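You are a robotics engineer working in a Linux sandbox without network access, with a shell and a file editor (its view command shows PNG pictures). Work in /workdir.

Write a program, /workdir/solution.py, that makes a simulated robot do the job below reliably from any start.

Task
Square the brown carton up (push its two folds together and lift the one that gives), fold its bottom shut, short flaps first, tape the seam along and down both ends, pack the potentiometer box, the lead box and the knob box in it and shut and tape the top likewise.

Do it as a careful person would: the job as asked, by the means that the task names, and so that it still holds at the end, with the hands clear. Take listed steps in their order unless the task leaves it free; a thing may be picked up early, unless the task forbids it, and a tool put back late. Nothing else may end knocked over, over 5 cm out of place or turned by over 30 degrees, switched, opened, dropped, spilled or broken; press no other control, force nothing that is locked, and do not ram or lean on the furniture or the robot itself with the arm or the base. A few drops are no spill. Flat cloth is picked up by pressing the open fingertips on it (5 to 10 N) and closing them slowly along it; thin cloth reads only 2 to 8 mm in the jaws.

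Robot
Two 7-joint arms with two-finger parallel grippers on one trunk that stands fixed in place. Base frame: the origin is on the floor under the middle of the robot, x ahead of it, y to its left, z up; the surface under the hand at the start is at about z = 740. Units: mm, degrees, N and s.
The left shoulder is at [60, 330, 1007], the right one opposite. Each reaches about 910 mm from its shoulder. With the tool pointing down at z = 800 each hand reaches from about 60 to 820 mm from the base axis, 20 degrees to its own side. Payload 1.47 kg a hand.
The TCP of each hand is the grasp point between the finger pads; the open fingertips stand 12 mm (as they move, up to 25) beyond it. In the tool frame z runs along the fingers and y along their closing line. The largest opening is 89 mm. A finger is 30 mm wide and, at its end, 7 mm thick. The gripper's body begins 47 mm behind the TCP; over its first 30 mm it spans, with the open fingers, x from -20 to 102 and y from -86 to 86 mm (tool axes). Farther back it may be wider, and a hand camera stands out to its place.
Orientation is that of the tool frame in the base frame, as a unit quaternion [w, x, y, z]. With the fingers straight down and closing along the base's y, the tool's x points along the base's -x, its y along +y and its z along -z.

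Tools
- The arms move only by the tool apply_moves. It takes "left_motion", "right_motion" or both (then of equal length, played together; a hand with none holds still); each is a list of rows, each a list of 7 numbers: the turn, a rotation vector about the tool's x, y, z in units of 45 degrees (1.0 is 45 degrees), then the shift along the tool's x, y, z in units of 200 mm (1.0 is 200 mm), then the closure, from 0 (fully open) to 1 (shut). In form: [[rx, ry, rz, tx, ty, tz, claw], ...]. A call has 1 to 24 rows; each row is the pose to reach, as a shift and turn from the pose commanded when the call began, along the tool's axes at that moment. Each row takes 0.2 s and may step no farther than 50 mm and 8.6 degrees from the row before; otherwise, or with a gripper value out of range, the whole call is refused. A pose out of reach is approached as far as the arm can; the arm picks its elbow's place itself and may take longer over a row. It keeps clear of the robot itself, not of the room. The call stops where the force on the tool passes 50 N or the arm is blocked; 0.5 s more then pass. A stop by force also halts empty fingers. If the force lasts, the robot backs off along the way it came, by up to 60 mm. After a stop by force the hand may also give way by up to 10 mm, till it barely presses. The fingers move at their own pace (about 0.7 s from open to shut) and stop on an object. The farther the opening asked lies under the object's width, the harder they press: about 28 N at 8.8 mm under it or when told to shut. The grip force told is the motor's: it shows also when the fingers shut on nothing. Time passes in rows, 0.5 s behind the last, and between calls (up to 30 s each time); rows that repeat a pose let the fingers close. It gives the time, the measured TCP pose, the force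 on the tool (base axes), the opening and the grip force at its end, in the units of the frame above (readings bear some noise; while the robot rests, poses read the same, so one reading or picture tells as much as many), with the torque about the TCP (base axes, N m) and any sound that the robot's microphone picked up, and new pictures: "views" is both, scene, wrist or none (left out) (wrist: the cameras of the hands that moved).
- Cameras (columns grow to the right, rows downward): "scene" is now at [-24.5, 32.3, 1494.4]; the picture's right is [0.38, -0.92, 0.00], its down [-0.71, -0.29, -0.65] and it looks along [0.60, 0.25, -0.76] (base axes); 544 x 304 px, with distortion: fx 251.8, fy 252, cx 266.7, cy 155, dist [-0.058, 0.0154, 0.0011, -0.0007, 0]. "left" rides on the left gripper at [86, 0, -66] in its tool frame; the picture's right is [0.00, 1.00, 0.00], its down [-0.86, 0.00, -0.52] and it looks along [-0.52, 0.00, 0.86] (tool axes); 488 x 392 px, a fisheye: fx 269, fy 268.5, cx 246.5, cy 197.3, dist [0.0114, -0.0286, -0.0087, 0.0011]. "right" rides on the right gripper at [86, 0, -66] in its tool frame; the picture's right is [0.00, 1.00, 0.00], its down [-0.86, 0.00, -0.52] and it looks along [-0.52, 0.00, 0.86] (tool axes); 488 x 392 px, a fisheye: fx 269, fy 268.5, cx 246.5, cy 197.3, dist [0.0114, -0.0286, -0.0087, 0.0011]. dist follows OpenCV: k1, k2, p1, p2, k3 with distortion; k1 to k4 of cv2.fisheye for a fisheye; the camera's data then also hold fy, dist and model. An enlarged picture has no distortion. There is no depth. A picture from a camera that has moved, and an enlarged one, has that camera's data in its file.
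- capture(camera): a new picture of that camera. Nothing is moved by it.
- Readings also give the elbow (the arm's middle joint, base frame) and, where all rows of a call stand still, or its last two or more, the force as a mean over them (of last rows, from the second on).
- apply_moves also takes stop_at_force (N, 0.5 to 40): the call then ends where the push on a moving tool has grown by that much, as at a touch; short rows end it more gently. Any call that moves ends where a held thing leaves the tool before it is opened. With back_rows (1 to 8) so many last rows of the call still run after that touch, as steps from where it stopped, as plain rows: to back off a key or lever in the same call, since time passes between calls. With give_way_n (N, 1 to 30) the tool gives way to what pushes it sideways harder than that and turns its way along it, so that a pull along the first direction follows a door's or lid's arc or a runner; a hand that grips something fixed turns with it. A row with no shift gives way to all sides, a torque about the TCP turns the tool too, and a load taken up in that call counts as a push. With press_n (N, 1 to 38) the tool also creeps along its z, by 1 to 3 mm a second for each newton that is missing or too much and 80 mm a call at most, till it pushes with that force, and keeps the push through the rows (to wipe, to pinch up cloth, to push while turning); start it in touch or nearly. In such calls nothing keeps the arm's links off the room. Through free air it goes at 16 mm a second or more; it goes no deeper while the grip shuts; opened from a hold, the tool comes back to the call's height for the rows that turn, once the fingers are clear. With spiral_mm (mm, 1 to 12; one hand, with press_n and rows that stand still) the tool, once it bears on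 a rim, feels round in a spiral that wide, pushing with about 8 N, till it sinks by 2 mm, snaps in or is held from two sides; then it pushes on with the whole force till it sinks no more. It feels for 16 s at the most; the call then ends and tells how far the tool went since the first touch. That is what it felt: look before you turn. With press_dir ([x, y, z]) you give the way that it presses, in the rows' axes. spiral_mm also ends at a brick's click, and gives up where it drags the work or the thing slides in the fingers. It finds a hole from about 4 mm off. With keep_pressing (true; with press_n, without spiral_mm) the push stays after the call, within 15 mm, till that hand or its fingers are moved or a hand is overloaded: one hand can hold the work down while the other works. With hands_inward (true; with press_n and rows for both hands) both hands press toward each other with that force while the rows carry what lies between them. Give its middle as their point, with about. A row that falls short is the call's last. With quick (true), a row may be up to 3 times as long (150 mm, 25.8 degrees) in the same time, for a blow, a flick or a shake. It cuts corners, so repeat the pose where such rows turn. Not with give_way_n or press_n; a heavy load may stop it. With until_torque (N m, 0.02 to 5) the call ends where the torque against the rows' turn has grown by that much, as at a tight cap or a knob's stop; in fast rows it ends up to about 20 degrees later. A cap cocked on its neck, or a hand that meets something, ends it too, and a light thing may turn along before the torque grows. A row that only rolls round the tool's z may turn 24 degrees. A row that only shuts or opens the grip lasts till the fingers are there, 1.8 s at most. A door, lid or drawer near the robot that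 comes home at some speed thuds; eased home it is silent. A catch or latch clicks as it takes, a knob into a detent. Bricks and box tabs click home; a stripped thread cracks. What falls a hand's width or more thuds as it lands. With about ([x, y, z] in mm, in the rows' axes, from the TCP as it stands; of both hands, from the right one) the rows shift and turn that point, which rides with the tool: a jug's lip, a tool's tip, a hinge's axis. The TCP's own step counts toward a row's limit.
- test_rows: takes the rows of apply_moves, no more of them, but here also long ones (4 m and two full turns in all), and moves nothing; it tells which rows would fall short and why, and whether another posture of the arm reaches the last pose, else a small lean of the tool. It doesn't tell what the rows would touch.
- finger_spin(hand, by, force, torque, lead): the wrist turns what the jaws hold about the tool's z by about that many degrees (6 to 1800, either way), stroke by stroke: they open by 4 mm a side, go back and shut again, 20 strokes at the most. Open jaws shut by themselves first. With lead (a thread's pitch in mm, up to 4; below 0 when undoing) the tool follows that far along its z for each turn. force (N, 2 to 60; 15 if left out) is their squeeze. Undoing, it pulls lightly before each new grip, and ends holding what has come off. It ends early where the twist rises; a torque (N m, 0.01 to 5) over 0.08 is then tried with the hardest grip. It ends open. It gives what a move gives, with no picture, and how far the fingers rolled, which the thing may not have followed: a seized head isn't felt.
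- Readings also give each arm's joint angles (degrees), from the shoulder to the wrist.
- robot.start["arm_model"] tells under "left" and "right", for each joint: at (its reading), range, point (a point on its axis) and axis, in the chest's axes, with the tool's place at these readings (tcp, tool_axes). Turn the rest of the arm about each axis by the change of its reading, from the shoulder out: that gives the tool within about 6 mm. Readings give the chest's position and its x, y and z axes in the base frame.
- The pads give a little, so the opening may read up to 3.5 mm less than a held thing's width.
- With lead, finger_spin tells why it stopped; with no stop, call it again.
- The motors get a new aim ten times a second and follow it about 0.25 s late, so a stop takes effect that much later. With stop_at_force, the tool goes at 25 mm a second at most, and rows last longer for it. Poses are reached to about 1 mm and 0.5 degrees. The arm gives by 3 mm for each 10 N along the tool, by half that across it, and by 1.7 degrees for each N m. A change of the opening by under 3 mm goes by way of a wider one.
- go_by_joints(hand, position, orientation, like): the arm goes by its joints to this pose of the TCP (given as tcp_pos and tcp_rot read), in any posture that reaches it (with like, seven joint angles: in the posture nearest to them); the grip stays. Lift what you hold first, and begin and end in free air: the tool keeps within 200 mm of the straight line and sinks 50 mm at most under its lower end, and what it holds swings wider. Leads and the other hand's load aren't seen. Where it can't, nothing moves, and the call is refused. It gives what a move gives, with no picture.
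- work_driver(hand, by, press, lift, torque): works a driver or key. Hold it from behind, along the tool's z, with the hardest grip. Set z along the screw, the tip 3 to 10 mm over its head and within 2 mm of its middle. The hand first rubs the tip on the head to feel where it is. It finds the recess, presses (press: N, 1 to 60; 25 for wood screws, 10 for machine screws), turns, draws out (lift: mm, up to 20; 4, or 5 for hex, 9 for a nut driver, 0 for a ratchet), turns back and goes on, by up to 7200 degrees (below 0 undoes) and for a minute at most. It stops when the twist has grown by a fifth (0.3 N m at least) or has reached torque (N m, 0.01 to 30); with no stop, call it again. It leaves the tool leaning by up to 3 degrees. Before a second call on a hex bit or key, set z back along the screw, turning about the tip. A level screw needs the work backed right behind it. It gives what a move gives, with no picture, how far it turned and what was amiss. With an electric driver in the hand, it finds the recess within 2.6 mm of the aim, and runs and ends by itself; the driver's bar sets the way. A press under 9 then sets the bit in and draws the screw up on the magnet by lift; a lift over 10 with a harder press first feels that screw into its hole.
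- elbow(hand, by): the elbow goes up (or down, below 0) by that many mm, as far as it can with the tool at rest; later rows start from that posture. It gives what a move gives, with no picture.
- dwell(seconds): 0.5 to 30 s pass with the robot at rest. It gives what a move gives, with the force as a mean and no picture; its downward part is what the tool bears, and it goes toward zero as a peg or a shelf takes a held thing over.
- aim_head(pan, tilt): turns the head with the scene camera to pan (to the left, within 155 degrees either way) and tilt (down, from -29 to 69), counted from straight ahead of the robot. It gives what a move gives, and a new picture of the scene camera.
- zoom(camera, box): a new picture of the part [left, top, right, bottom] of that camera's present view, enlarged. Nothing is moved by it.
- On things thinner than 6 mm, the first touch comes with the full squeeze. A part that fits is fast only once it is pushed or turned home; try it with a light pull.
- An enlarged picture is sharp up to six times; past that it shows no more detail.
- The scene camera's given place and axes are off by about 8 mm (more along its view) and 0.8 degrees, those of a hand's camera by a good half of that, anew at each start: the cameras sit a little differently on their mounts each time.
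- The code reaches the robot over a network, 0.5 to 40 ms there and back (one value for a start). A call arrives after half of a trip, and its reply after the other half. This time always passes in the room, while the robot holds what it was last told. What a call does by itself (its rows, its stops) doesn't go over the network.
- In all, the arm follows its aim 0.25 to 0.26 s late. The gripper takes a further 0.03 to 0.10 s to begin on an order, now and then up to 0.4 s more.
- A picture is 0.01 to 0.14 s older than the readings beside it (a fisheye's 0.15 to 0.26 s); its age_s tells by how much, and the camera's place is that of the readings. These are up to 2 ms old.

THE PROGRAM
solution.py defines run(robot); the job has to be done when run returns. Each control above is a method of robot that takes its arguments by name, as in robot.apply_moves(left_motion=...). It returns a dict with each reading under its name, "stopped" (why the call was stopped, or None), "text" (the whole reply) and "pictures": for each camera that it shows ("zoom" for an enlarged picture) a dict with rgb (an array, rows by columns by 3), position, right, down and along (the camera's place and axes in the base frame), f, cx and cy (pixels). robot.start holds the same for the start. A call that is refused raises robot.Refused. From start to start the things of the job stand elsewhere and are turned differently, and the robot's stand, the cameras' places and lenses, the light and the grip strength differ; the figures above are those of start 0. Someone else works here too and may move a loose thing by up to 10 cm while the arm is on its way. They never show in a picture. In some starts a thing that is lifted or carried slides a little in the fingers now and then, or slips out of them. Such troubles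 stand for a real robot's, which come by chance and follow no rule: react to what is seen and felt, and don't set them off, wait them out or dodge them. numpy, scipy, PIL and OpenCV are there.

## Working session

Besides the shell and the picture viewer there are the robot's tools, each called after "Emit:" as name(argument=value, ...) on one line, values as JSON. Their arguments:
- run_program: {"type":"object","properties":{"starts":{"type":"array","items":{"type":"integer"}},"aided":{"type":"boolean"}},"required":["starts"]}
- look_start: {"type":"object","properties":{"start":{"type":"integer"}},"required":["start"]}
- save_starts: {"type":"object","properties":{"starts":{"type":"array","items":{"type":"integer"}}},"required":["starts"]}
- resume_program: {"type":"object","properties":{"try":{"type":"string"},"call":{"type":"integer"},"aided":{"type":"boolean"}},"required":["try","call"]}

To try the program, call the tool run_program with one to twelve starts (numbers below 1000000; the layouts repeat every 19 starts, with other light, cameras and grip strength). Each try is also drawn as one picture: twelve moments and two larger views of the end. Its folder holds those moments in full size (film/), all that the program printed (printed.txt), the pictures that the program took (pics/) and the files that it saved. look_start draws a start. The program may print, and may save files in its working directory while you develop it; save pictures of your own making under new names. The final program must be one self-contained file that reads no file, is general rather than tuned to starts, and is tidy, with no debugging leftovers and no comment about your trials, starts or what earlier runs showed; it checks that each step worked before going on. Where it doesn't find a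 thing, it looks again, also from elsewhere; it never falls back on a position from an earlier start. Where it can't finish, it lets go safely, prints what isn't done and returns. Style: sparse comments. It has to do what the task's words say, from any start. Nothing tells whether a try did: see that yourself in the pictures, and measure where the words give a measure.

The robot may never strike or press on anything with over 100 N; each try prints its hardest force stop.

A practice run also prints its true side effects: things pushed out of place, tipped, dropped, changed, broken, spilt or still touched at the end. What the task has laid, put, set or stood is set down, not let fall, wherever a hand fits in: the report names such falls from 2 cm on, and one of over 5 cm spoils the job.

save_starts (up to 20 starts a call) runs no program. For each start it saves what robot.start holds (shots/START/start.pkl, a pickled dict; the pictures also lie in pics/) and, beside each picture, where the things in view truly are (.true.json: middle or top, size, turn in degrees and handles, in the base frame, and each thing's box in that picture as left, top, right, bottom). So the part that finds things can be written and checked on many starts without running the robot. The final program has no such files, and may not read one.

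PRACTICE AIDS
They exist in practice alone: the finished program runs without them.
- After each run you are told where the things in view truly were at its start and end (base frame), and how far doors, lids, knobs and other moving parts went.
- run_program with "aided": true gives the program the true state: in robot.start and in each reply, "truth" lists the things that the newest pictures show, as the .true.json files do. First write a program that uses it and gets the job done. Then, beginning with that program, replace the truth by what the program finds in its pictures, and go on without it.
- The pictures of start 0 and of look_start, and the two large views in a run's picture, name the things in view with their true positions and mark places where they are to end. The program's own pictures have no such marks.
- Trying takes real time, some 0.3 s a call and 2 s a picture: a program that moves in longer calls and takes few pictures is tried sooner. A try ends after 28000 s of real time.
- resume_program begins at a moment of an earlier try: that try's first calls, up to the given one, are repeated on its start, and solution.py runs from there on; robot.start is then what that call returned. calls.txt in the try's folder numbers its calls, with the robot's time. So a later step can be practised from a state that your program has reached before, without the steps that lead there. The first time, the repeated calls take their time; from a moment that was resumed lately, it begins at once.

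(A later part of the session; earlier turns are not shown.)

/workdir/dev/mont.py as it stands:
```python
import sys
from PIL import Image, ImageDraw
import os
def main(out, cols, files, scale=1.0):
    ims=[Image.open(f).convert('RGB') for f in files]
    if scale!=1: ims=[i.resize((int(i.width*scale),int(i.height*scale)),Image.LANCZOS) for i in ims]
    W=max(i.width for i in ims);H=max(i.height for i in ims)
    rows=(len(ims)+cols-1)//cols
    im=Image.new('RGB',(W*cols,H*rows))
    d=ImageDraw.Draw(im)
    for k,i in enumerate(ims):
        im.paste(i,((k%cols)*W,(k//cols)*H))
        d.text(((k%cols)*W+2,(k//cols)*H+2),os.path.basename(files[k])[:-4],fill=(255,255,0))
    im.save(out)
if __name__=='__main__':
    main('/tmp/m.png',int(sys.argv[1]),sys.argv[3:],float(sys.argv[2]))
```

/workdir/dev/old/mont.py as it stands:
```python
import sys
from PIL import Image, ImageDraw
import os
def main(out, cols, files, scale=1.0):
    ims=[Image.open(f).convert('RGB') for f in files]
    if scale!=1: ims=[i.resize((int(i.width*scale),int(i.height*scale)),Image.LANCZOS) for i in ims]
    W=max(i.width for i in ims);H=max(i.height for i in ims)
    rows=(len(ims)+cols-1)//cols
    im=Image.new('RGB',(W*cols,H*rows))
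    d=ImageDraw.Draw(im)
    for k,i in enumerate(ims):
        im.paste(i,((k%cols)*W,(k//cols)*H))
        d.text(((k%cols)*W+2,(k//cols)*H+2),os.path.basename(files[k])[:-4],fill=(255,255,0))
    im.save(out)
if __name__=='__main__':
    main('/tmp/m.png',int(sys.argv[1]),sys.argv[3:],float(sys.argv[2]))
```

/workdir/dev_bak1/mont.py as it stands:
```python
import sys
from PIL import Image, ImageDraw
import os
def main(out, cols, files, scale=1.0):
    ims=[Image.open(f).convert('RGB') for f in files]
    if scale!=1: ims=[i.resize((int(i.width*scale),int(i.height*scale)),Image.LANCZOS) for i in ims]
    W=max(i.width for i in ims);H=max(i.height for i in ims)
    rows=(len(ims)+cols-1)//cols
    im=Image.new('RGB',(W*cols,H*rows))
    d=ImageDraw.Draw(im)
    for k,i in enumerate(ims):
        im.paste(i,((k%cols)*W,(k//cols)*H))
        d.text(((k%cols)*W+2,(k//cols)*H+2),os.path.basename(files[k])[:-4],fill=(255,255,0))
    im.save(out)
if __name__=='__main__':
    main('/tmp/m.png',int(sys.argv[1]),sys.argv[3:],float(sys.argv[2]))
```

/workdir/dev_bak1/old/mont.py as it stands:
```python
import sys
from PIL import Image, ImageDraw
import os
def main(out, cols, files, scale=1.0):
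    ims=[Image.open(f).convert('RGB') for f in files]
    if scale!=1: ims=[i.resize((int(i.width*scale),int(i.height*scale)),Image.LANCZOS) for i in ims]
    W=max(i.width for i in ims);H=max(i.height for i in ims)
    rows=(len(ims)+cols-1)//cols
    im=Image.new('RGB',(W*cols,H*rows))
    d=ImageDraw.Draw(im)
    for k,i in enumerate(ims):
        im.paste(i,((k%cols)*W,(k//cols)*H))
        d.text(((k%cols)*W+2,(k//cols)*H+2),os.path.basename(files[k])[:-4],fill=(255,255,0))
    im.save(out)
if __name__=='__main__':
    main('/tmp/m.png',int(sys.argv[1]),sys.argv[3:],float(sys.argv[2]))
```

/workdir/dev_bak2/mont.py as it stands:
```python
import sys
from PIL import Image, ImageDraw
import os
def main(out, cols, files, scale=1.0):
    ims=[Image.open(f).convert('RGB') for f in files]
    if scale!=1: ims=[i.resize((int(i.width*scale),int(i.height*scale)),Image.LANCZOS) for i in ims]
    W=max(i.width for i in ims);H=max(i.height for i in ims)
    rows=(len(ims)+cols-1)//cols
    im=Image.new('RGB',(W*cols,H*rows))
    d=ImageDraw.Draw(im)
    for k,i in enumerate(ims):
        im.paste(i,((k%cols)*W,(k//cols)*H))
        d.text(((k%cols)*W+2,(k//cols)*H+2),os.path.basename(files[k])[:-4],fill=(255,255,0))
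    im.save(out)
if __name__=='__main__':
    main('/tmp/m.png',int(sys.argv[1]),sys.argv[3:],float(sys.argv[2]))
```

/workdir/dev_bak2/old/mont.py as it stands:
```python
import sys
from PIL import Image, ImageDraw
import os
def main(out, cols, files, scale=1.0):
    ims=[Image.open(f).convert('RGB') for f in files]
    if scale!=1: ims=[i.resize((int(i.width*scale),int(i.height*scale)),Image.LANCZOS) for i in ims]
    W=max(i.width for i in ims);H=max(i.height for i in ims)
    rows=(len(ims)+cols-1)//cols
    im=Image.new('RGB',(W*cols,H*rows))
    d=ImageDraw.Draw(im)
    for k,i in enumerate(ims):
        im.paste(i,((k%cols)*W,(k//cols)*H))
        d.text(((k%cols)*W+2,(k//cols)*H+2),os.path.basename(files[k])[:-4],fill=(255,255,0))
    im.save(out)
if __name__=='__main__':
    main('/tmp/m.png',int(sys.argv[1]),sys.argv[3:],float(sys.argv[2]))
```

Emit:
run_program(starts=[0,7,9,10,12,13,2,6], aided=true)

```text
start 0: the program ran to its end; ended at 958 s after 537 calls; force stops 0; side effects: none; picture: runs/058_start0/film.png
truly, at the start (base frame, mm): brown carton middle [515.0, 99.0, 742.0], turned -76.0 degrees; potentiometer box middle [518.0, 340.0, 760.0], turned -14.0 degrees; brown carton inside top [472.0, 89.0, 818.0], turned -76.0 degrees; lead box middle [495.0, 498.0, 760.0], turned 79.0 degrees; knob box middle [719.0, 398.0, 760.0], turned -140.0 degrees; brown carton back bottom flap middle [464.0, -67.0, 751.0], turned to 0.0 degrees (shut 90.0, open 0.0); brown carton back wall middle [551.0, -47.0, 751.0], turned to 178.0 degrees (shut 90.0, open 0.0); brown carton front bottom flap middle [429.0, 78.0, 742.0], turned to 0.0 degrees (shut 90.0, open 0.0); brown carton left bottom flap middle [425.0, 113.0, 748.0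], turned to 0.0 degrees (shut 90.0, open 0.0); brown carton left wall middle [507.0, 133.0, 748.0], turned to 2.0 degrees (shut 90.0, open 0.0); brown carton back top flap middle [637.0, -26.0, 751.0], turned to 0.0 degrees (shut 90.0, open 0.0); brown carton front top flap middle [602.0, 120.0, 742.0], turned to 0.0 degrees (shut 90.0, open 0.0); red tape gun middle [521.0, -255.0, 769.0], turned 25.0 degrees; brown carton left top flap middle [590.0, 153.0, 748.0], turned to 0.0 degrees (shut 90.0, open 0.0); carton leaflet middle [835.0, -7.0, 873.0], turned -97.0 degrees
truly, at the end (base frame, mm): brown carton middle [507.0, -43.0, 792.0], turned 178.0 degrees; brown carton back top flap middle [505.0, 72.0, 843.0], turned to 89.8 degrees (shut 90.0, open 0.0); brown carton right top flap middle [433.0, 38.0, 839.0], turned to 89.7 degrees (shut 90.0, open 0.0)
truly, parts that move: brown carton back bottom flap turns from 90 (shut) to 0 (open) degrees: 0 at the start, 0 to 90.3 on the way, 90 at the end; brown carton back wall turns from 90 (shut) to 0 (open) degrees: 178 at the start, 45 to 178 on the way, 92.5 at the end; brown carton front bottom flap turns from 90 (shut) to 0 (open) degrees: 0 at the start, 0 to 90.2 on the way, 90 at the end; brown carton left bottom flap turns from 90 (shut) to 0 (open) degrees: 0 at the start, 0 to 160.2 on the way, 89.7 at the end; brown carton left wall turns from 90 (shut) to 0 (open) degrees: 2 at the start, 2 to 135 on the way, 87.5 at the end; brown carton back top flap turns from 90 (shut) to 0 (open) degrees: 0 at the start, -71.7 to 90 on the way, 89.8 at the end; brown carton front top flap turns from 90 (shut) to 0 (open) degrees: 0 at the start, -71.2 to 90 on the way, 90 at the end; brown carton left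 top flap turns from 90 (shut) to 0 (open) degrees: 0 at the start, -0.1 to 107.2 on the way, 89.7 at the end
Trouble: the roller doesn't meet the carton
== end: call 537 t=958

start 7: the program ran to its end; ended at 822 s after 473 calls; force stops 0; side effects: none; picture: runs/058_start7/film.png
truly, at the start (base frame, mm): brown carton middle [387.0, 84.0, 742.0], turned -53.0 degrees; potentiometer box middle [322.0, 373.0, 760.0], turned 36.0 degrees; brown carton inside top [352.0, 57.0, 818.0], turned -53.0 degrees; lead box middle [499.0, 290.0, 760.0], turned 115.0 degrees; knob box middle [621.0, 297.0, 760.0], turned -51.0 degrees; brown carton back top flap middle [549.0, 19.0, 751.0], turned to 0.0 degrees (shut 90.0, open 0.0); brown carton back wall middle [478.0, -35.0, 751.0], turned to 178.0 degrees (shut 90.0, open 0.0); carton leaflet middle [762.0, -34.0, 873.0], turned -106.0 degrees; brown carton back bottom flap middle [408.0, -89.0, 751.0], turned to 0.0 degrees (shut 90.0, open 0.0); brown carton front top flap middle [458.0, 138.0, 742.0], turned to 0.0 degrees (shut 90.0, open 0.0); brown carton left top flap middle [434.0, 164.0, 748.0], turned to 0.0 degrees (shut 90.0, open 0.0); brown carton left wall middle [366.0, 112.0, 748.0], turned to 2.0 degrees (shut 90.0, open 0.0); brown carton front bottom flap middle [317.0, 30.0, 742.0], turned to 0.0 degrees (shut 90.0, open 0.0); brown carton left bottom flap middle [299.0, 61.0, 748.0], turned to 0.0 degrees (shut 90.0, open 0.0)
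truly, at the end (base frame, mm): brown carton middle [492.0, -37.0, 792.0], turned 178.0 degrees; brown carton back top flap middle [489.0, 79.0, 843.0], turned to 89.5 degrees (shut 90.0, open 0.0); brown carton right top flap middle [417.0, 44.0, 839.0], turned to 89.7 degrees (shut 90.0, open 0.0)
truly, parts that move: brown carton back top flap turns from 90 (shut) to 0 (open) degrees: 0 at the start, -71.8 to 89.7 on the way, 89.5 at the end; brown carton back wall turns from 90 (shut) to 0 (open) degrees: 178 at the start, 45 to 178 on the way, 92.6 at the end; brown carton back bottom flap turns from 90 (shut) to 0 (open) degrees: 0 at the start, 0 to 90.6 on the way, 90 at the end; brown carton front top flap turns from 90 (shut) to 0 (open) degrees: 0 at the start, -72.6 to 89.8 on the way, 89.8 at the end; brown carton left top flap turns from 90 (shut) to 0 (open) degrees: 0 at the start, -0.6 to 101.6 on the way, 89.7 at the end; brown carton left wall turns from 90 (shut) to 0 (open) degrees: 2 at the start, 2 to 135 on the way, 87.4 at the end; brown carton front bottom flap turns from 90 (shut) to 0 (open) degrees: 0 at the start, 0 to 90.4 on the way, 90 at the end; brown carton left bottom flap turns from 90 (shut) to 0 (open) degrees: 0 at the start, 0 to 163.2 on the way, 89.7 at the end
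== end: call 473 t=822

start 9: the program ran to its end; ended at 942 s after 554 calls; force stops 0; side effects: none; picture: runs/058_start9/film.png
truly, at the start (base frame, mm): brown carton middle [593.0, 0.0, 742.0], turned -87.0 degrees; potentiometer box middle [491.0, 197.0, 760.0], turned -95.0 degrees; brown carton inside top [548.0, -2.0, 818.0], turned -87.0 degrees; lead box middle [598.0, 328.0, 760.0], turned -76.0 degrees; knob box middle [718.0, 244.0, 760.0], turned -130.0 degrees; brown carton back bottom flap middle [511.0, -154.0, 751.0], turned to 0.0 degrees (shut 90.0, open 0.0); brown carton front bottom flap middle [504.0, -4.0, 742.0], turned to 0.0 degrees (shut 90.0, open 0.0); brown carton left bottom flap middle [506.0, 31.0, 748.0], turned to 0.0 degrees (shut 90.0, open 0.0); brown carton back wall middle [600.0, -150.0, 751.0], turned to 178.0 degrees (shut 90.0, open 0.0); brown carton left wall middle [591.0, 35.0, 748.0], turned to 2.0 degrees (shut 90.0, open 0.0); brown carton back top flap middle [688.0, -146.0, 751.0], turned to 0.0 degrees (shut 90.0, open 0.0); brown carton front top flap middle [682.0, 4.0, 742.0], turned to 0.0 degrees (shut 90.0, open 0.0); brown carton left top flap middle [676.0, 39.0, 748.0], turned to 0.0 degrees (shut 90.0, open 0.0); red tape gun middle [591.0, -337.0, 769.0], turned 24.0 degrees
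truly, at the end (base frame, mm): brown carton middle [521.0, -48.0, 792.0], turned 177.0 degrees; brown carton back top flap middle [519.0, 67.0, 843.0], turned to 89.8 degrees (shut 90.0, open 0.0); brown carton right top flap middle [447.0, 33.0, 839.0], turned to 89.7 degrees (shut 90.0, open 0.0)
truly, parts that move: brown carton back bottom flap turns from 90 (shut) to 0 (open) degrees: 0 at the start, 0 to 90.3 on the way, 90 at the end; brown carton front bottom flap turns from 90 (shut) to 0 (open) degrees: 0 at the start, 0 to 90.4 on the way, 90 at the end; brown carton left bottom flap turns from 90 (shut) to 0 (open) degrees: 0 at the start, 0 to 163.5 on the way, 89.7 at the end; brown carton back wall turns from 90 (shut) to 0 (open) degrees: 178 at the start, 45 to 178 on the way, 92.6 at the end; brown carton left wall turns from 90 (shut) to 0 (open) degrees: 2 at the start, 2 to 135 on the way, 87.4 at the end; brown carton back top flap turns from 90 (shut) to 0 (open) degrees: 0 at the start, -71.3 to 89.9 on the way, 89.8 at the end; brown carton front top flap turns from 90 (shut) to 0 (open) degrees: 0 at the start, -70.9 to 90 on the way, 90 at the end; brown carton left top flap turns from 90 (shut) to 0 (open) degrees: 0 at the start, -0.3 to 106.1 on the way, 89.7 at the end
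Trouble: a move was stopped: stopped in row 5 (right hand): the force on the tool changed by as much as was asked; the commanded pose now lies on the 
== end: call 554 t=942

start 10: the program ran to its end; ended at 840 s after 472 calls; force stops 0; side effects: none; picture: runs/058_start10/film.png
truly, at the start (base frame, mm): brown carton middle [618.0, 37.0, 742.0], turned -90.0 degrees; potentiometer box middle [498.0, 227.0, 760.0], turned -33.0 degrees; brown carton inside top [573.0, 37.0, 818.0], turned -90.0 degrees; lead box middle [629.0, 357.0, 760.0], turned -179.0 degrees; knob box middle [728.0, 223.0, 760.0], turned -123.0 degrees; brown carton back bottom flap middle [529.0, -112.0, 751.0], turned to 0.0 degrees (shut 90.0, open 0.0); brown carton back wall middle [618.0, -112.0, 751.0], turned to 178.0 degrees (shut 90.0, open 0.0); brown carton front bottom flap middle [529.0, 37.0, 742.0], turned to 0.0 degrees (shut 90.0, open 0.0); brown carton left bottom flap middle [533.0, 73.0, 748.0], turned to 0.0 degrees (shut 90.0, open 0.0); brown carton left wall middle [618.0, 73.0, 748.0], turned to 2.0 degrees (shut 90.0, open 0.0); brown carton back top flap middle [707.0, -112.0, 751.0], turned to 0.0 degrees (shut 90.0, open 0.0); brown carton front top flap middle [707.0, 37.0, 742.0], turned to 0.0 degrees (shut 90.0, open 0.0); brown carton left top flap middle [703.0, 73.0, 748.0], turned to 0.0 degrees (shut 90.0, open 0.0); red tape gun middle [647.0, -374.0, 769.0], turned 10.0 degrees
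truly, at the end (base frame, mm): brown carton middle [526.0, -51.0, 792.0], turned 178.0 degrees; brown carton back top flap middle [522.0, 64.0, 844.0], turned to 88.9 degrees (shut 90.0, open 0.0); brown carton right top flap middle [451.0, 29.0, 839.0], turned to 89.7 degrees (shut 90.0, open 0.0)
truly, parts that move: brown carton back bottom flap turns from 90 (shut) to 0 (open) degrees: 0 at the start, 0 to 90.6 on the way, 90 at the end; brown carton back wall turns from 90 (shut) to 0 (open) degrees: 178 at the start, 45 to 178 on the way, 92.6 at the end; brown carton front bottom flap turns from 90 (shut) to 0 (open) degrees: 0 at the start, 0 to 90.4 on the way, 90 at the end; brown carton left bottom flap turns from 90 (shut) to 0 (open) degrees: 0 at the start, 0 to 162.6 on the way, 89.7 at the end; brown carton left wall turns from 90 (shut) to 0 (open) degrees: 2 at the start, 2 to 135 on the way, 87.4 at the end; brown carton back top flap turns from 90 (shut) to 0 (open) degrees: 0 at the start, -70 to 89 on the way, 88.9 at the end; brown carton front top flap turns from 90 (shut) to 0 (open) degrees: 0 at the start, -68.5 to 89.2 on the way, 89.1 at the end; brown carton left top flap turns from 90 (shut) to 0 (open) degrees: 0 at the start, -0.6 to 105.7 on the way, 89.7 at the end
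== end: call 472 t=840

start 12: the program ran to its end; ended at 338 s after 382 calls; force stops 0; side effects: none; picture: runs/058_start12/film.png
truly, at the start (base frame, mm): brown carton middle [571.0, 145.0, 742.0], turned -91.0 degrees; potentiometer box middle [525.0, 340.0, 760.0], turned -23.0 degrees; brown carton inside top [526.0, 146.0, 818.0], turned -91.0 degrees; lead box middle [640.0, 471.0, 760.0], turned -4.0 degrees; knob box middle [768.0, 386.0, 760.0], turned -93.0 degrees; brown carton back bottom flap middle [480.0, -3.0, 751.0], turned to 0.0 degrees (shut 90.0, open 0.0); brown carton back wall middle [569.0, -5.0, 751.0], turned to 178.0 degrees (shut 90.0, open 0.0); brown carton back top flap middle [657.0, -6.0, 751.0], turned to 0.0 degrees (shut 90.0, open 0.0); brown carton front bottom flap middle [482.0, 147.0, 742.0], turned to 0.0 degrees (shut 90.0, open 0.0); brown carton left bottom flap middle [487.0, 182.0, 748.0], turned to 0.0 degrees (shut 90.0, open 0.0); brown carton left wall middle [571.0, 180.0, 748.0], turned to 2.0 degrees (shut 90.0, open 0.0); brown carton front top flap middle [660.0, 144.0, 742.0], turned to 0.0 degrees (shut 90.0, open 0.0); brown carton left top flap middle [656.0, 179.0, 748.0], turned to 0.0 degrees (shut 90.0, open 0.0); red tape gun middle [537.0, -296.0, 769.0], turned 36.0 degrees; carton leaflet middle [878.0, 49.0, 873.0], turned -97.0 degrees
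truly, at the end (base frame, mm): brown carton middle [512.0, -34.0, 866.0], turned 5.0 degrees; potentiometer box middle [525.0, 340.0, 760.0], turned -23.0 degrees; brown carton inside top [505.0, 42.0, 911.0], turned 5.0 degrees; lead box middle [640.0, 471.0, 760.0], turned -4.0 degrees; knob box middle [768.0, 386.0, 760.0], turned -93.0 degrees; brown carton back bottom flap middle [507.0, 90.0, 941.0], turned to 51.3 degrees (shut 90.0, open 0.0); brown carton back wall middle [504.0, 119.0, 866.0], turned to 92.6 degrees (shut 90.0, open 0.0); brown carton left bottom flap middle [435.0, 34.0, 912.0], turned to 92.0 degrees (shut 90.0, open 0.0); brown carton front bottom flap middle [509.0, -5.0, 941.0], turned to 50.9 degrees (shut 90.0, open 0.0); brown carton right bottom flap middle [582.0, 51.0, 906.0], turned to 100.2 degrees (shut 90.0, open 0.0); brown carton left wall middle [397.0, 33.0, 866.0], turned to 87.4 degrees (shut 90.0, open 0.0); brown carton right wall middle [620.0, 53.0, 866.0], turned to 87.4 degrees (shut 90.0, open 0.0)
truly, parts that move: brown carton back bottom flap turns from 90 (shut) to 0 (open) degrees: 0 at the start, 0 to 89.3 on the way, 51.3 at the end; brown carton back wall turns from 90 (shut) to 0 (open) degrees: 178 at the start, 45 to 178 on the way, 92.6 at the end; brown carton back top flap turns from 90 (shut) to 0 (open) degrees: 0 at the start, -1 to 0.9 on the way, 0.6 at the end; brown carton front bottom flap turns from 90 (shut) to 0 (open) degrees: 0 at the start, 0 to 88.8 on the way, 50.9 at the end; brown carton left bottom flap turns from 90 (shut) to 0 (open) degrees: 0 at the start, 0 to 159.1 on the way, 92 at the end; brown carton left wall turns from 90 (shut) to 0 (open) degrees: 2 at the start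, 2 to 135 on the way, 87.4 at the end; brown carton front top flap turns from 90 (shut) to 0 (open) degrees: 0 at the start, -0.4 to 2.1 on the way, 0.9 at the end; brown carton left top flap turns from 90 (shut) to 0 (open) degrees: 0 at the start, 0 to 0 on the way, -0 at the end
Trouble: a move was stopped: stopped in row 10 (right hand): the held thing left the tool; the commanded pose is now the measured one
Trouble: the right hand can't reach its work
Trouble: the right hand can't reach its work
Trouble: the right hand can't reach its work
Trouble: the right hand can't reach its work
Trouble: the right hand can't reach its work
Trouble: the right hand can't reach its work
Trouble: the right hand can't reach its work
Trouble: the right hand can't reach its work
FAILED ['File "solution.py", line 1243, in return_gun', 'File "solution.py", line 1167, in grip_gun', 'File "solution.py", line 1141, in right_gun', '

start 13: the program ran to its end; ended at 1044 s after 604 calls; force stops 0; side effects: none; picture: runs/058_start13/film.png
truly, at the start (base frame, mm): brown carton middle [524.0, 53.0, 742.0], turned -126.0 degrees; potentiometer box middle [292.0, 242.0, 760.0], turned 92.0 degrees; brown carton inside top [488.0, 79.0, 818.0], turned -126.0 degrees; lead box middle [411.0, 292.0, 760.0], turned 129.0 degrees; knob box middle [561.0, 295.0, 760.0], turned 147.0 degrees; brown carton back wall middle [437.0, -69.0, 751.0], turned to 178.0 degrees (shut 90.0, open 0.0); brown carton back bottom flap middle [365.0, -18.0, 751.0], turned to 0.0 degrees (shut 90.0, open 0.0); brown carton back top flap middle [509.0, -121.0, 751.0], turned to 0.0 degrees (shut 90.0, open 0.0); brown carton left wall middle [544.0, 81.0, 748.0], turned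 to 2.0 degrees (shut 90.0, open 0.0); brown carton front bottom flap middle [452.0, 104.0, 742.0], turned to 0.0 degrees (shut 90.0, open 0.0); brown carton right bottom flap middle [347.0, -49.0, 744.0], turned to -0.0 degrees (shut 90.0, open 0.0); brown carton left bottom flap middle [475.0, 131.0, 748.0], turned to 0.0 degrees (shut 90.0, open 0.0); brown carton front top flap middle [596.0, 1.0, 742.0], turned to 0.0 degrees (shut 90.0, open 0.0); brown carton left top flap middle [614.0, 32.0, 748.0], turned to 0.0 degrees (shut 90.0, open 0.0); carton leaflet middle [795.0, -32.0, 873.0], turned -96.0 degrees; red tape gun middle [429.0, -372.0, 769.0], turned 22.0 degrees
truly, at the end (base frame, mm): brown carton middle [515.0, -41.0, 792.0], turned -180.0 degrees; brown carton back top flap middle [511.0, 74.0, 843.0], turned to 89.9 degrees (shut 90.0, open 0.0); brown carton right top flap middle [439.0, 37.0, 839.0], turned to 89.7 degrees (shut 90.0, open 0.0)
truly, parts that move: brown carton back wall turns from 90 (shut) to 0 (open) degrees: 178 at the start, 45 to 178 on the way, 91.7 at the end; brown carton back bottom flap turns from 90 (shut) to 0 (open) degrees: 0 at the start, 0 to 90.6 on the way, 90 at the end; brown carton back top flap turns from 90 (shut) to 0 (open) degrees: 0 at the start, -69.9 to 90 on the way, 89.9 at the end; brown carton left wall turns from 90 (shut) to 0 (open) degrees: 2 at the start, 2 to 135 on the way, 88.3 at the end; brown carton front bottom flap turns from 90 (shut) to 0 (open) degrees: 0 at the start, 0 to 90.5 on the way, 90 at the end; brown carton right bottom flap turns from 90 (shut) to 0 (open) degrees: -0 at the start, -0 to 172 on the way, 89.7 at the end; brown carton left bottom flap turns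 from 90 (shut) to 0 (open) degrees: 0 at the start, 0 to 161.4 on the way, 89.7 at the end; brown carton front top flap turns from 90 (shut) to 0 (open) degrees: 0 at the start, -71 to 90.1 on the way, 90 at the end
Trouble: the head's camera doesn't show the fingers
Trouble: the roller doesn't meet the carton
== end: call 604 t=1044

start 2: the program ran to its end; ended at 1075 s after 700 calls; force stops 0; side effects: none; picture: runs/058_start2/film.png
truly, at the start (base frame, mm): brown carton middle [488.0, 153.0, 742.0], turned -86.0 degrees; potentiometer box middle [382.0, 337.0, 760.0], turned 104.0 degrees; brown carton inside top [444.0, 150.0, 818.0], turned -86.0 degrees; lead box middle [595.0, 304.0, 760.0], turned -1.0 degrees; knob box middle [603.0, 405.0, 760.0], turned 16.0 degrees; brown carton back bottom flap middle [409.0, -2.0, 751.0], turned to 0.0 degrees (shut 90.0, open 0.0); brown carton back wall middle [498.0, 4.0, 751.0], turned to 178.0 degrees (shut 90.0, open 0.0); brown carton front bottom flap middle [400.0, 147.0, 742.0], turned to 0.0 degrees (shut 90.0, open 0.0); brown carton left bottom flap middle [401.0, 183.0, 748.0], turned to 0.0 degrees (shut 90.0, open 0.0); brown carton left wall middle [486.0, 188.0, 748.0], turned to 2.0 degrees (shut 90.0, open 0.0); brown carton back top flap middle [587.0, 10.0, 751.0], turned to 0.0 degrees (shut 90.0, open 0.0); brown carton front top flap middle [577.0, 159.0, 742.0], turned to 0.0 degrees (shut 90.0, open 0.0); brown carton left top flap middle [571.0, 194.0, 748.0], turned to 0.0 degrees (shut 90.0, open 0.0)
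truly, at the end (base frame, mm): brown carton middle [518.0, -43.0, 792.0], turned -180.0 degrees; knob box middle [510.0, 29.0, 806.0], turned -87.0 degrees; brown carton back top flap middle [511.0, 81.0, 867.0], turned to 50.9 degrees (shut 90.0, open 0.0); brown carton front top flap middle [518.0, -13.0, 867.0], turned to 51.6 degrees (shut 90.0, open 0.0); brown carton right top flap middle [441.0, 35.0, 840.0], turned to 88.7 degrees (shut 90.0, open 0.0)
truly, parts that move: brown carton back bottom flap turns from 90 (shut) to 0 (open) degrees: 0 at the start, 0 to 90.5 on the way, 90 at the end; brown carton back wall turns from 90 (shut) to 0 (open) degrees: 178 at the start, 45 to 178 on the way, 92.6 at the end; brown carton front bottom flap turns from 90 (shut) to 0 (open) degrees: 0 at the start, 0 to 90.4 on the way, 90 at the end; brown carton left bottom flap turns from 90 (shut) to 0 (open) degrees: 0 at the start, 0 to 159.3 on the way, 89.7 at the end; brown carton left wall turns from 90 (shut) to 0 (open) degrees: 2 at the start, 2 to 135 on the way, 87.4 at the end; brown carton back top flap turns from 90 (shut) to 0 (open) degrees: 0 at the start, -72.2 to 89.4 on the way, 50.9 at the end; brown carton front top flap turns from 90 (shut) to 0 (open) degrees: 0 at the start, -71.2 to 89.3 on the way, 51.6 at the end; brown carton left top flap turns from 90 (shut) to 0 (open) degrees: 0 at the start, -0.5 to 106.6 on the way, 88.7 at the end
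Trouble: go_by_joints was refused: it found no way there; nothing moved
Trouble: go_by_joints was refused: it found no way there; nothing moved
Trouble: go_by_joints was refused: it found no way there; nothing moved
Trouble: a move was stopped: stopped in row 3 (left hand): the held thing left the tool; the commanded pose is now the measured one
Trouble: go_by_joints was refused: it found no way there; nothing moved
Trouble: go_by_joints was refused: it found no way there; nothing moved
Trouble: a move was stopped: stopped in row 15 (right hand): the held thing left the tool; the commanded pose is now the measured one
Trouble: go_by_joints was refused: it found no way there; nothing moved
Trouble: go_by_joints was refused: it found no way there; nothing moved
Trouble: go_by_joints was refused: it found no way there; nothing moved
Trouble: go_by_joints was refused: it found no way there; nothing moved
Trouble: go_by_joints was refused: it found no way there; nothing moved
Trouble: go_by_joints was refused: it found no way there; nothing moved
FAILED ['File "solution.py", line 110, in jump', 'File "solution.py", line 104, in jump', 'File "solution.py", line 1579, in counted', 'File "solution

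start 6: the program ran to its end; ended at 821 s after 474 calls; force stops 0; side effects: none; picture: runs/058_start6/film.png
truly, at the start (base frame, mm): brown carton middle [475.0, 9.0, 742.0], turned -77.0 degrees; potentiometer box middle [450.0, 393.0, 760.0], turned 82.0 degrees; brown carton inside top [432.0, -1.0, 818.0], turned -77.0 degrees; lead box middle [447.0, 210.0, 760.0], turned 81.0 degrees; knob box middle [641.0, 286.0, 760.0], turned 20.0 degrees; brown carton left bottom flap middle [384.0, 24.0, 748.0], turned to 0.0 degrees (shut 90.0, open 0.0); brown carton front bottom flap middle [389.0, -11.0, 742.0], turned to 0.0 degrees (shut 90.0, open 0.0); brown carton left wall middle [467.0, 43.0, 748.0], turned to 2.0 degrees (shut 90.0, open 0.0); brown carton back bottom flap middle [424.0, -157.0, 751.0], turned to 0.0 degrees (shut 90.0, open 0.0); brown carton back wall middle [510.0, -136.0, 751.0], turned to 178.0 degrees (shut 90.0, open 0.0); brown carton left top flap middle [550.0, 63.0, 748.0], turned to 0.0 degrees (shut 90.0, open 0.0); brown carton front top flap middle [562.0, 30.0, 742.0], turned to 0.0 degrees (shut 90.0, open 0.0); brown carton back top flap middle [596.0, -116.0, 751.0], turned to 0.0 degrees (shut 90.0, open 0.0)
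truly, at the end (base frame, mm): brown carton middle [504.0, -44.0, 793.0], turned 177.0 degrees; brown carton back top flap middle [502.0, 71.0, 844.0], turned to 88.8 degrees (shut 90.0, open 0.0); brown carton right top flap middle [430.0, 37.0, 839.0], turned to 89.7 degrees (shut 90.0, open 0.0)
truly, parts that move: brown carton left bottom flap turns from 90 (shut) to 0 (open) degrees: 0 at the start, 0 to 161.4 on the way, 89.7 at the end; brown carton front bottom flap turns from 90 (shut) to 0 (open) degrees: 0 at the start, 0 to 89.9 on the way, 89.9 at the end; brown carton left wall turns from 90 (shut) to 0 (open) degrees: 2 at the start, 2 to 135 on the way, 87.4 at the end; brown carton back bottom flap turns from 90 (shut) to 0 (open) degrees: 0 at the start, 0 to 89.7 on the way, 89.7 at the end; brown carton back wall turns from 90 (shut) to 0 (open) degrees: 178 at the start, 45 to 178 on the way, 92.6 at the end; brown carton left top flap turns from 90 (shut) to 0 (open) degrees: 0 at the start, -0.6 to 103.2 on the way, 89.7 at the end; brown carton front top flap turns from 90 (shut) to 0 (open) degrees: 0 at the start, -74.2 to 89 on the way, 89 at the end; brown carton back top flap turns from 90 (shut) to 0 (open) degrees: 0 at the start, -70.7 to 88.9 on the way, 88.8 at the end
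== end: call 474 t=821
```

```bash
cd /workdir; grep -A3 "^Trouble" runs/058_start2/log.txt | cut -c1-200 | grep -v "^--" | head -60; for s in 0 13 9; do echo "== $s"; grep -B7 -A3 "^Trouble" runs/058_start$s/log.txt | cut -c1-170; done
```

```text
Trouble: go_by_joints was refused: it found no way there; nothing moved
    at tape:1302 lay_tape:1266 come_in:1453 prepare:128 jump:109 jump:110 jump:104 counted:1579 call:92 call 171
  trouble t=283 l e[1, -1, 5] F[0.7, -0.6, 8.0] w43 r e[0, 0, 0] F[0.1, 0.0, -3.9] w22
    hands in carton's frame [-72.  -1. 206.] [ 104. -411.  528.]
Trouble: go_by_joints was refused: it found no way there; nothing moved
    at tape:1302 lay_tape:1266 come_in:1453 prepare:128 jump:109 jump:110 jump:104 counted:1579 call:92 call 207
  trouble t=343 l e[0, 0, 5] F[1.2, -0.6, 7.3] w45 r e[0, 0, 0] F[0.7, -0.1, -3.0] w22
    hands in carton's frame [-73.  -0. 207.] [ 105. -415.  525.]
Trouble: go_by_joints was refused: it found no way there; nothing moved
    at tape:1302 lay_tape:1266 come_in:1453 prepare:128 jump:109 jump:110 jump:104 counted:1579 call:92 call 245
  trouble t=404 l e[1, -3, 5] F[0.5, 0.0, 7.5] w47 r e[0, 0, 0] F[0.0, 0.7, -4.4] w22
    hands in carton's frame [-72.  -3. 207.] [  97. -424.  544.]
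Trouble: a move was stopped: stopped in row 3 (left hand): the held thing left the tool; the commanded pose is now the measured one
    at pack:1412 move:189 call 458
  trouble t=765 l e[0, 0, 0] F[-0.8, 0.6, -0.2] w0 r e[0, 0, -1] F[-0.6, 0.0, 0.3] w89
    hands in carton's frame [ 76. 365.  72.] [ -61. -303.  480.]
Trouble: go_by_joints was refused: it found no way there; nothing moved
    at tape:1302 lay_tape:1266 come_in:1453 prepare:128 jump:109 jump:110 jump:104 counted:1579 call:92 call 542
  trouble t=909 l e[2, -2, 4] F[-1.4, 0.4, 9.0] w46 r e[0, 0, 0] F[0.1, 0.4, -2.8] w22
    hands in carton's frame [-71.  -2. 132.] [ 123. -391.  478.]
Trouble: go_by_joints was refused: it found no way there; nothing moved
    at tape:1302 lay_tape:1266 come_in:1453 prepare:128 jump:109 jump:110 jump:104 counted:1579 call:92 call 578
  trouble t=968 l e[1, -1, 4] F[1.0, -0.4, 6.9] w46 r e[0, 0, 0] F[-0.1, 0.4, -4.4] w22
    hands in carton's frame [-72.  -1. 133.] [ 124. -392.  477.]
Trouble: a move was stopped: stopped in row 15 (right hand): the held thing left the tool; the commanded pose is now the measured one
    at tape:1302 lay_tape:1251 pick_gun:1191 move:189 call 604
  trouble t=1013 l e[0, 0, 0] F[-1.2, 0.3, 0.1] w89 r e[0, 0, 0] F[-0.4, -0.4, -0.2] w0
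    hands in carton's frame [-62. 238. 479.] [ -45. -363.  271.]
Trouble: go_by_joints was refused: it found no way there; nothing moved
    at tape:1302 lay_tape:1251 pick_gun:1187 grip_gun:1170 prepare:128 jump:110 jump:110 jump:104 counted:1579 call:92 call 618
  trouble t=1023 l e[0, 0, 0] F[-0.3, 1.3, 0.1] w89 r e[0, 0, 0] F[1.2, 0.0, -0.9] w89
    hands in carton's frame [-62. 238. 479.] [  21. -355.  353.]
Trouble: go_by_joints was refused: it found no way there; nothing moved
    at tape:1302 lay_tape:1251 pick_gun:1187 grip_gun:1170 prepare:128 jump:110 jump:110 jump:104 counted:1579 call:92 call 632
  trouble t=1032 l e[0, 0, 0] F[0.3, -0.4, -1.1] w89 r e[0, 0, 0] F[0.0, 0.2, -0.2] w89
    hands in carton's frame [-62. 238. 479.] [  23. -349.  348.]
Trouble: go_by_joints was refused: it found no way there; nothing moved
    at tape:1302 lay_tape:1251 pick_gun:1187 grip_gun:1170 prepare:128 jump:110 jump:110 jump:104 counted:1579 call:92 call 646
  trouble t=1042 l e[0, 0, 0] F[-0.2, 0.0, -0.2] w89 r e[0, 0, 0] F[-0.3, -0.8, 0.1] w89
    hands in carton's frame [-62. 238. 479.] [  22. -351.  349.]
Trouble: go_by_joints was refused: it found no way there; nothing moved
    at return_gun:1243 grip_gun:1170 prepare:128 jump:110 jump:110 jump:104 counted:1579 call:92 call 662
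  trouble t=1051 l e[0, 0, 0] F[0.0, -0.2, -0.4] w89 r e[0, 0, 0] F[0.6, 0.5, 0.1] w89
    hands in carton's frame [-62. 238. 479.] [  22. -351.  347.]
Trouble: go_by_joints was refused: it found no way there; nothing moved
    at return_gun:1243 grip_gun:1170 prepare:128 jump:110 jump:110 jump:104 counted:1579 call:92 call 678
  trouble t=1061 l e[0, 0, 0] F[0.5, -0.2, 0.6] w89 r e[0, 0, 0] F[-0.1, -0.7, 0.6] w89
    hands in carton's frame [-62. 237. 479.] [  22. -352.  348.]
Trouble: go_by_joints was refused: it found no way there; nothing moved
    at return_gun:1243 grip_gun:1170 prepare:128 jump:110 jump:110 jump:104 counted:1579 call:92 call 694
  trouble t=1070 l e[0, 0, 0] F[-0.3, 0.1, 0.2] w89 r e[0, 0, 0] F[0.1, -0.3, -0.2] w89
    hands in carton's frame [-62. 237. 479.] [  21. -349.  347.]
== 0
    roll -114 36 felt 0.7 off [11.3 -2.3] F [-1 -1 16] L [ 3 -2  0] 
    roll -114 36 felt 1.9 off [13.8 -2.3] F [-2  0 17] L [ 3 -1  1] 
    roll -114 36 felt 1.5 off [16.7 -2.3] F [-2 -1 16] L [ 3 -1  1] 
    roll -114 36 felt 1.6 off [19.5 -2.3] F [-2  0 16] L [ 3 -1  0] rip
    roll -114 36 felt 1.4 off [22.5 -2.3] F [-1 -1 16] L [ 2 -1  1] 
    roll -114 36 felt 0.8 off [26.  -2.3] F [-1 -1 16] L [ 3 -2  1] 
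    roll -114 36 felt 1.1 off [29.3 -2.3] F [-1  0 15] L [ 4 -1  0] 
Trouble: the roller doesn't meet the carton
    at tape:1302 lay_tape:1291 roll:1471 call 454
  trouble t=791 l e[-3, -1, -1] F[1.3, 0.1, 0.3] w88 r e[2, -4, 2] F[0.0, 0.3, -4.6] w22
    hands in carton's frame [126.  -1.  74.] [-187.   -9.  340.]
== 13
== 0_survey: call 0 t=0
Trouble: the head's camera doesn't show the fingers
    at survey:853 call 51
  trouble t=63 l e[0, 0, 0] F[-0.1, 0.5, 0.0] w88 r e[0, 0, 0] F[0.5, 0.9, -0.6] w89
cameras [-0.7, 0.6, 0.8, -1.5, 3.3, -20.9, 0.1, 0.1, 0.1, 2.6, 4.3, 6.0, 0.2, 0.1, -0.2, 0.6, -6.1, 8.2] [0.00]
--
    roll -114 44 felt 1.4 off [ 8.5 -2. ] F [-1 -1 15] L [ 3 -1  0] 
    roll -114 44 felt -0.3 off [12.5 -2. ] F [ 0  0 12] L [2 0 1] 
    roll -114 44 felt 0.1 off [16.2 -2. ] F [ 0 -1 14] L [2 0 0] 
    roll -114 44 felt -0.9 off [20.2 -2. ] F [ 1  1 13] L [3 0 1] 
    roll -114 44 felt -1.1 off [24.2 -2. ] F [ 1  0 13] L [2 1 0] 
    roll -114 44 felt 0.2 off [27.9 -2. ] F [ 0  0 14] L [ 3  0 -1] rip
    roll -114 44 felt -1.1 off [31.9 -2. ] F [ 1  1 13] L [2 0 0] 
Trouble: the roller doesn't meet the carton
    at tape:1302 lay_tape:1289 roll:1471 call 518
  trouble t=880 l e[0, 1, 1] F[0.2, 0.1, 0.1] w89 r e[0, 0, 1] F[-0.4, 0.0, -4.6] w22
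    hands in carton's frame [129.   1.  75.] [-187.   -5.  341.]
== 9
carton [598.5, -75.3, 3.4] [0.87]
slide to [498.5, -99.3, 2.5] [0.87]
unmoved? scene 0.68 [0.4, 0.1, 0.1] [0.68]
  pressed t=46 l e[1, 1, 3] F[-3.0, 2.2, 7.3] w61 r e[1, -1, 6] F[-0.8, -1.6, 8.1] w61
  slid t=50 l e[2, 1, 4] F[1.7, 2.1, 5.0] w61 r e[5, 1, 5] F[3.1, -0.5, 6.6] w61
carton [508.3, -96.3, 2.7] [0.64]
unmoved? scene 0.73 [-1.5, -0.3, 0.8] [0.73]
Trouble: a move was stopped: stopped in row 5 (right hand): the force on the tool changed by as much as was asked; the commanded pose now lies on the row's line, as far a
    at square:968 pop_open:901 hover:192 move:189 call 52
  trouble t=65 l e[0, 0, 0] F[0.0, -0.5, -0.1] w70 r e[0, 0, 0] F[0.7, 0.1, -0.7] w70
    hands in carton's frame [ -0. 209.  46.] [   5. -206.   56.]
```

```bash
cd /workdir/runs; grep -B3 -A8 "held thing" 058_start12/log.txt | cut -c1-170; grep -B3 -A6 "row 15" 058_start2/log.txt | cut -c1-170; ls 058_start12/trouble* | head -6; python3 ../dev/mont.py 2 1 $(ls 058_start12/trouble*scene.png | head -2) 058_start2/trouble_604_scene.png 058_start2/trouble_618_scene.png 058_start9/trouble_052_scene.png 058_start13/trouble_051_scene.png
```

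```text
unmoved? scene 0.32 [0.3, 0.2, 0.1] [0.32]
  held t=295 l e[1, -1, 6] F[2.4, -0.3, 10.3] w46 r e[0, 0, 0] F[-0.5, 0.7, -4.8] w22
    carton [] true [510.5  34.5 867. ] front [508. -42.] yaw 0.0 bbf=88 btf=0 bw=92 fbf=88 ftf=1 lbf=92 lw=88 rw=88 [0.32]
Trouble: a move was stopped: stopped in row 10 (right hand): the held thing left the tool; the commanded pose is now the measured one
    at tape:1302 lay_tape:1266 come_in:1454 hover:192 move:189 call 168
  trouble t=300 l e[1, 0, 7] F[-0.9, -1.0, 6.6] w46 r e[0, 0, 0] F[0.0, 0.8, -1.4] w0
    hands in carton's frame [-73.  -0. 209.] [ 92. -79. 413.]
carton [508.2, 42.0, 5.1, -2.5, 90.0, 90.0, 50.7, 51.3] true [508.   42.5 866. ] front [512. -34.] yaw 5.0 bbf=51 bw=93 fbf=51 lbf=92 lw=87 rbf=100 rw=87 [0.92]
tape gun [672.2, 7.0, -103.9] [0.49]
Trouble: the right hand can't reach its work
    at tape:1302 lay_tape:1251 pick_gun:1187 grip_gun:1167 right_gun:1141 prepare:127 call 193
  trouble t=312 l e[0, 0, 0] F[-0.4, 0.6, 0.9] w88 r e[0, 0, -1] F[-0.4, -0.3, 0.1] w89
tape gun [507.7, -272.3, 10.0] [0.49]
unmoved? right 0.39 [0.5, 0.2, 0.8] [0.39]
  gripped t=1008 l e[0, 0, 0] F[0.2, -0.1, -0.2] w89 r e[1, 0, -1] F[-1.6, -1.0, 3.1] w22
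Trouble: a move was stopped: stopped in row 15 (right hand): the held thing left the tool; the commanded pose is now the measured one
    at tape:1302 lay_tape:1251 pick_gun:1191 move:189 call 604
  trouble t=1013 l e[0, 0, 0] F[-1.2, 0.3, 0.1] w89 r e[0, 0, 0] F[-0.4, -0.4, -0.2] w0
    hands in carton's frame [-62. 238. 479.] [ -45. -363.  271.]
carton [513.2, 32.7, 0.3, 2.9, 90.0, 89.8, 50.3, 52.3] btf=51 ftf=52 rtf=89 [0.74]
tape gun [466.1, -338.6, 4.9] [0.53]
Trouble: go_by_joints was refused: it found no way there; nothing moved
058_start12/trouble_168_scene.png
058_start12/trouble_169_left.png
058_start12/trouble_170_right.png
058_start12/trouble_193_scene.png
058_start12/trouble_194_left.png
058_start12/trouble_195_right.png
```

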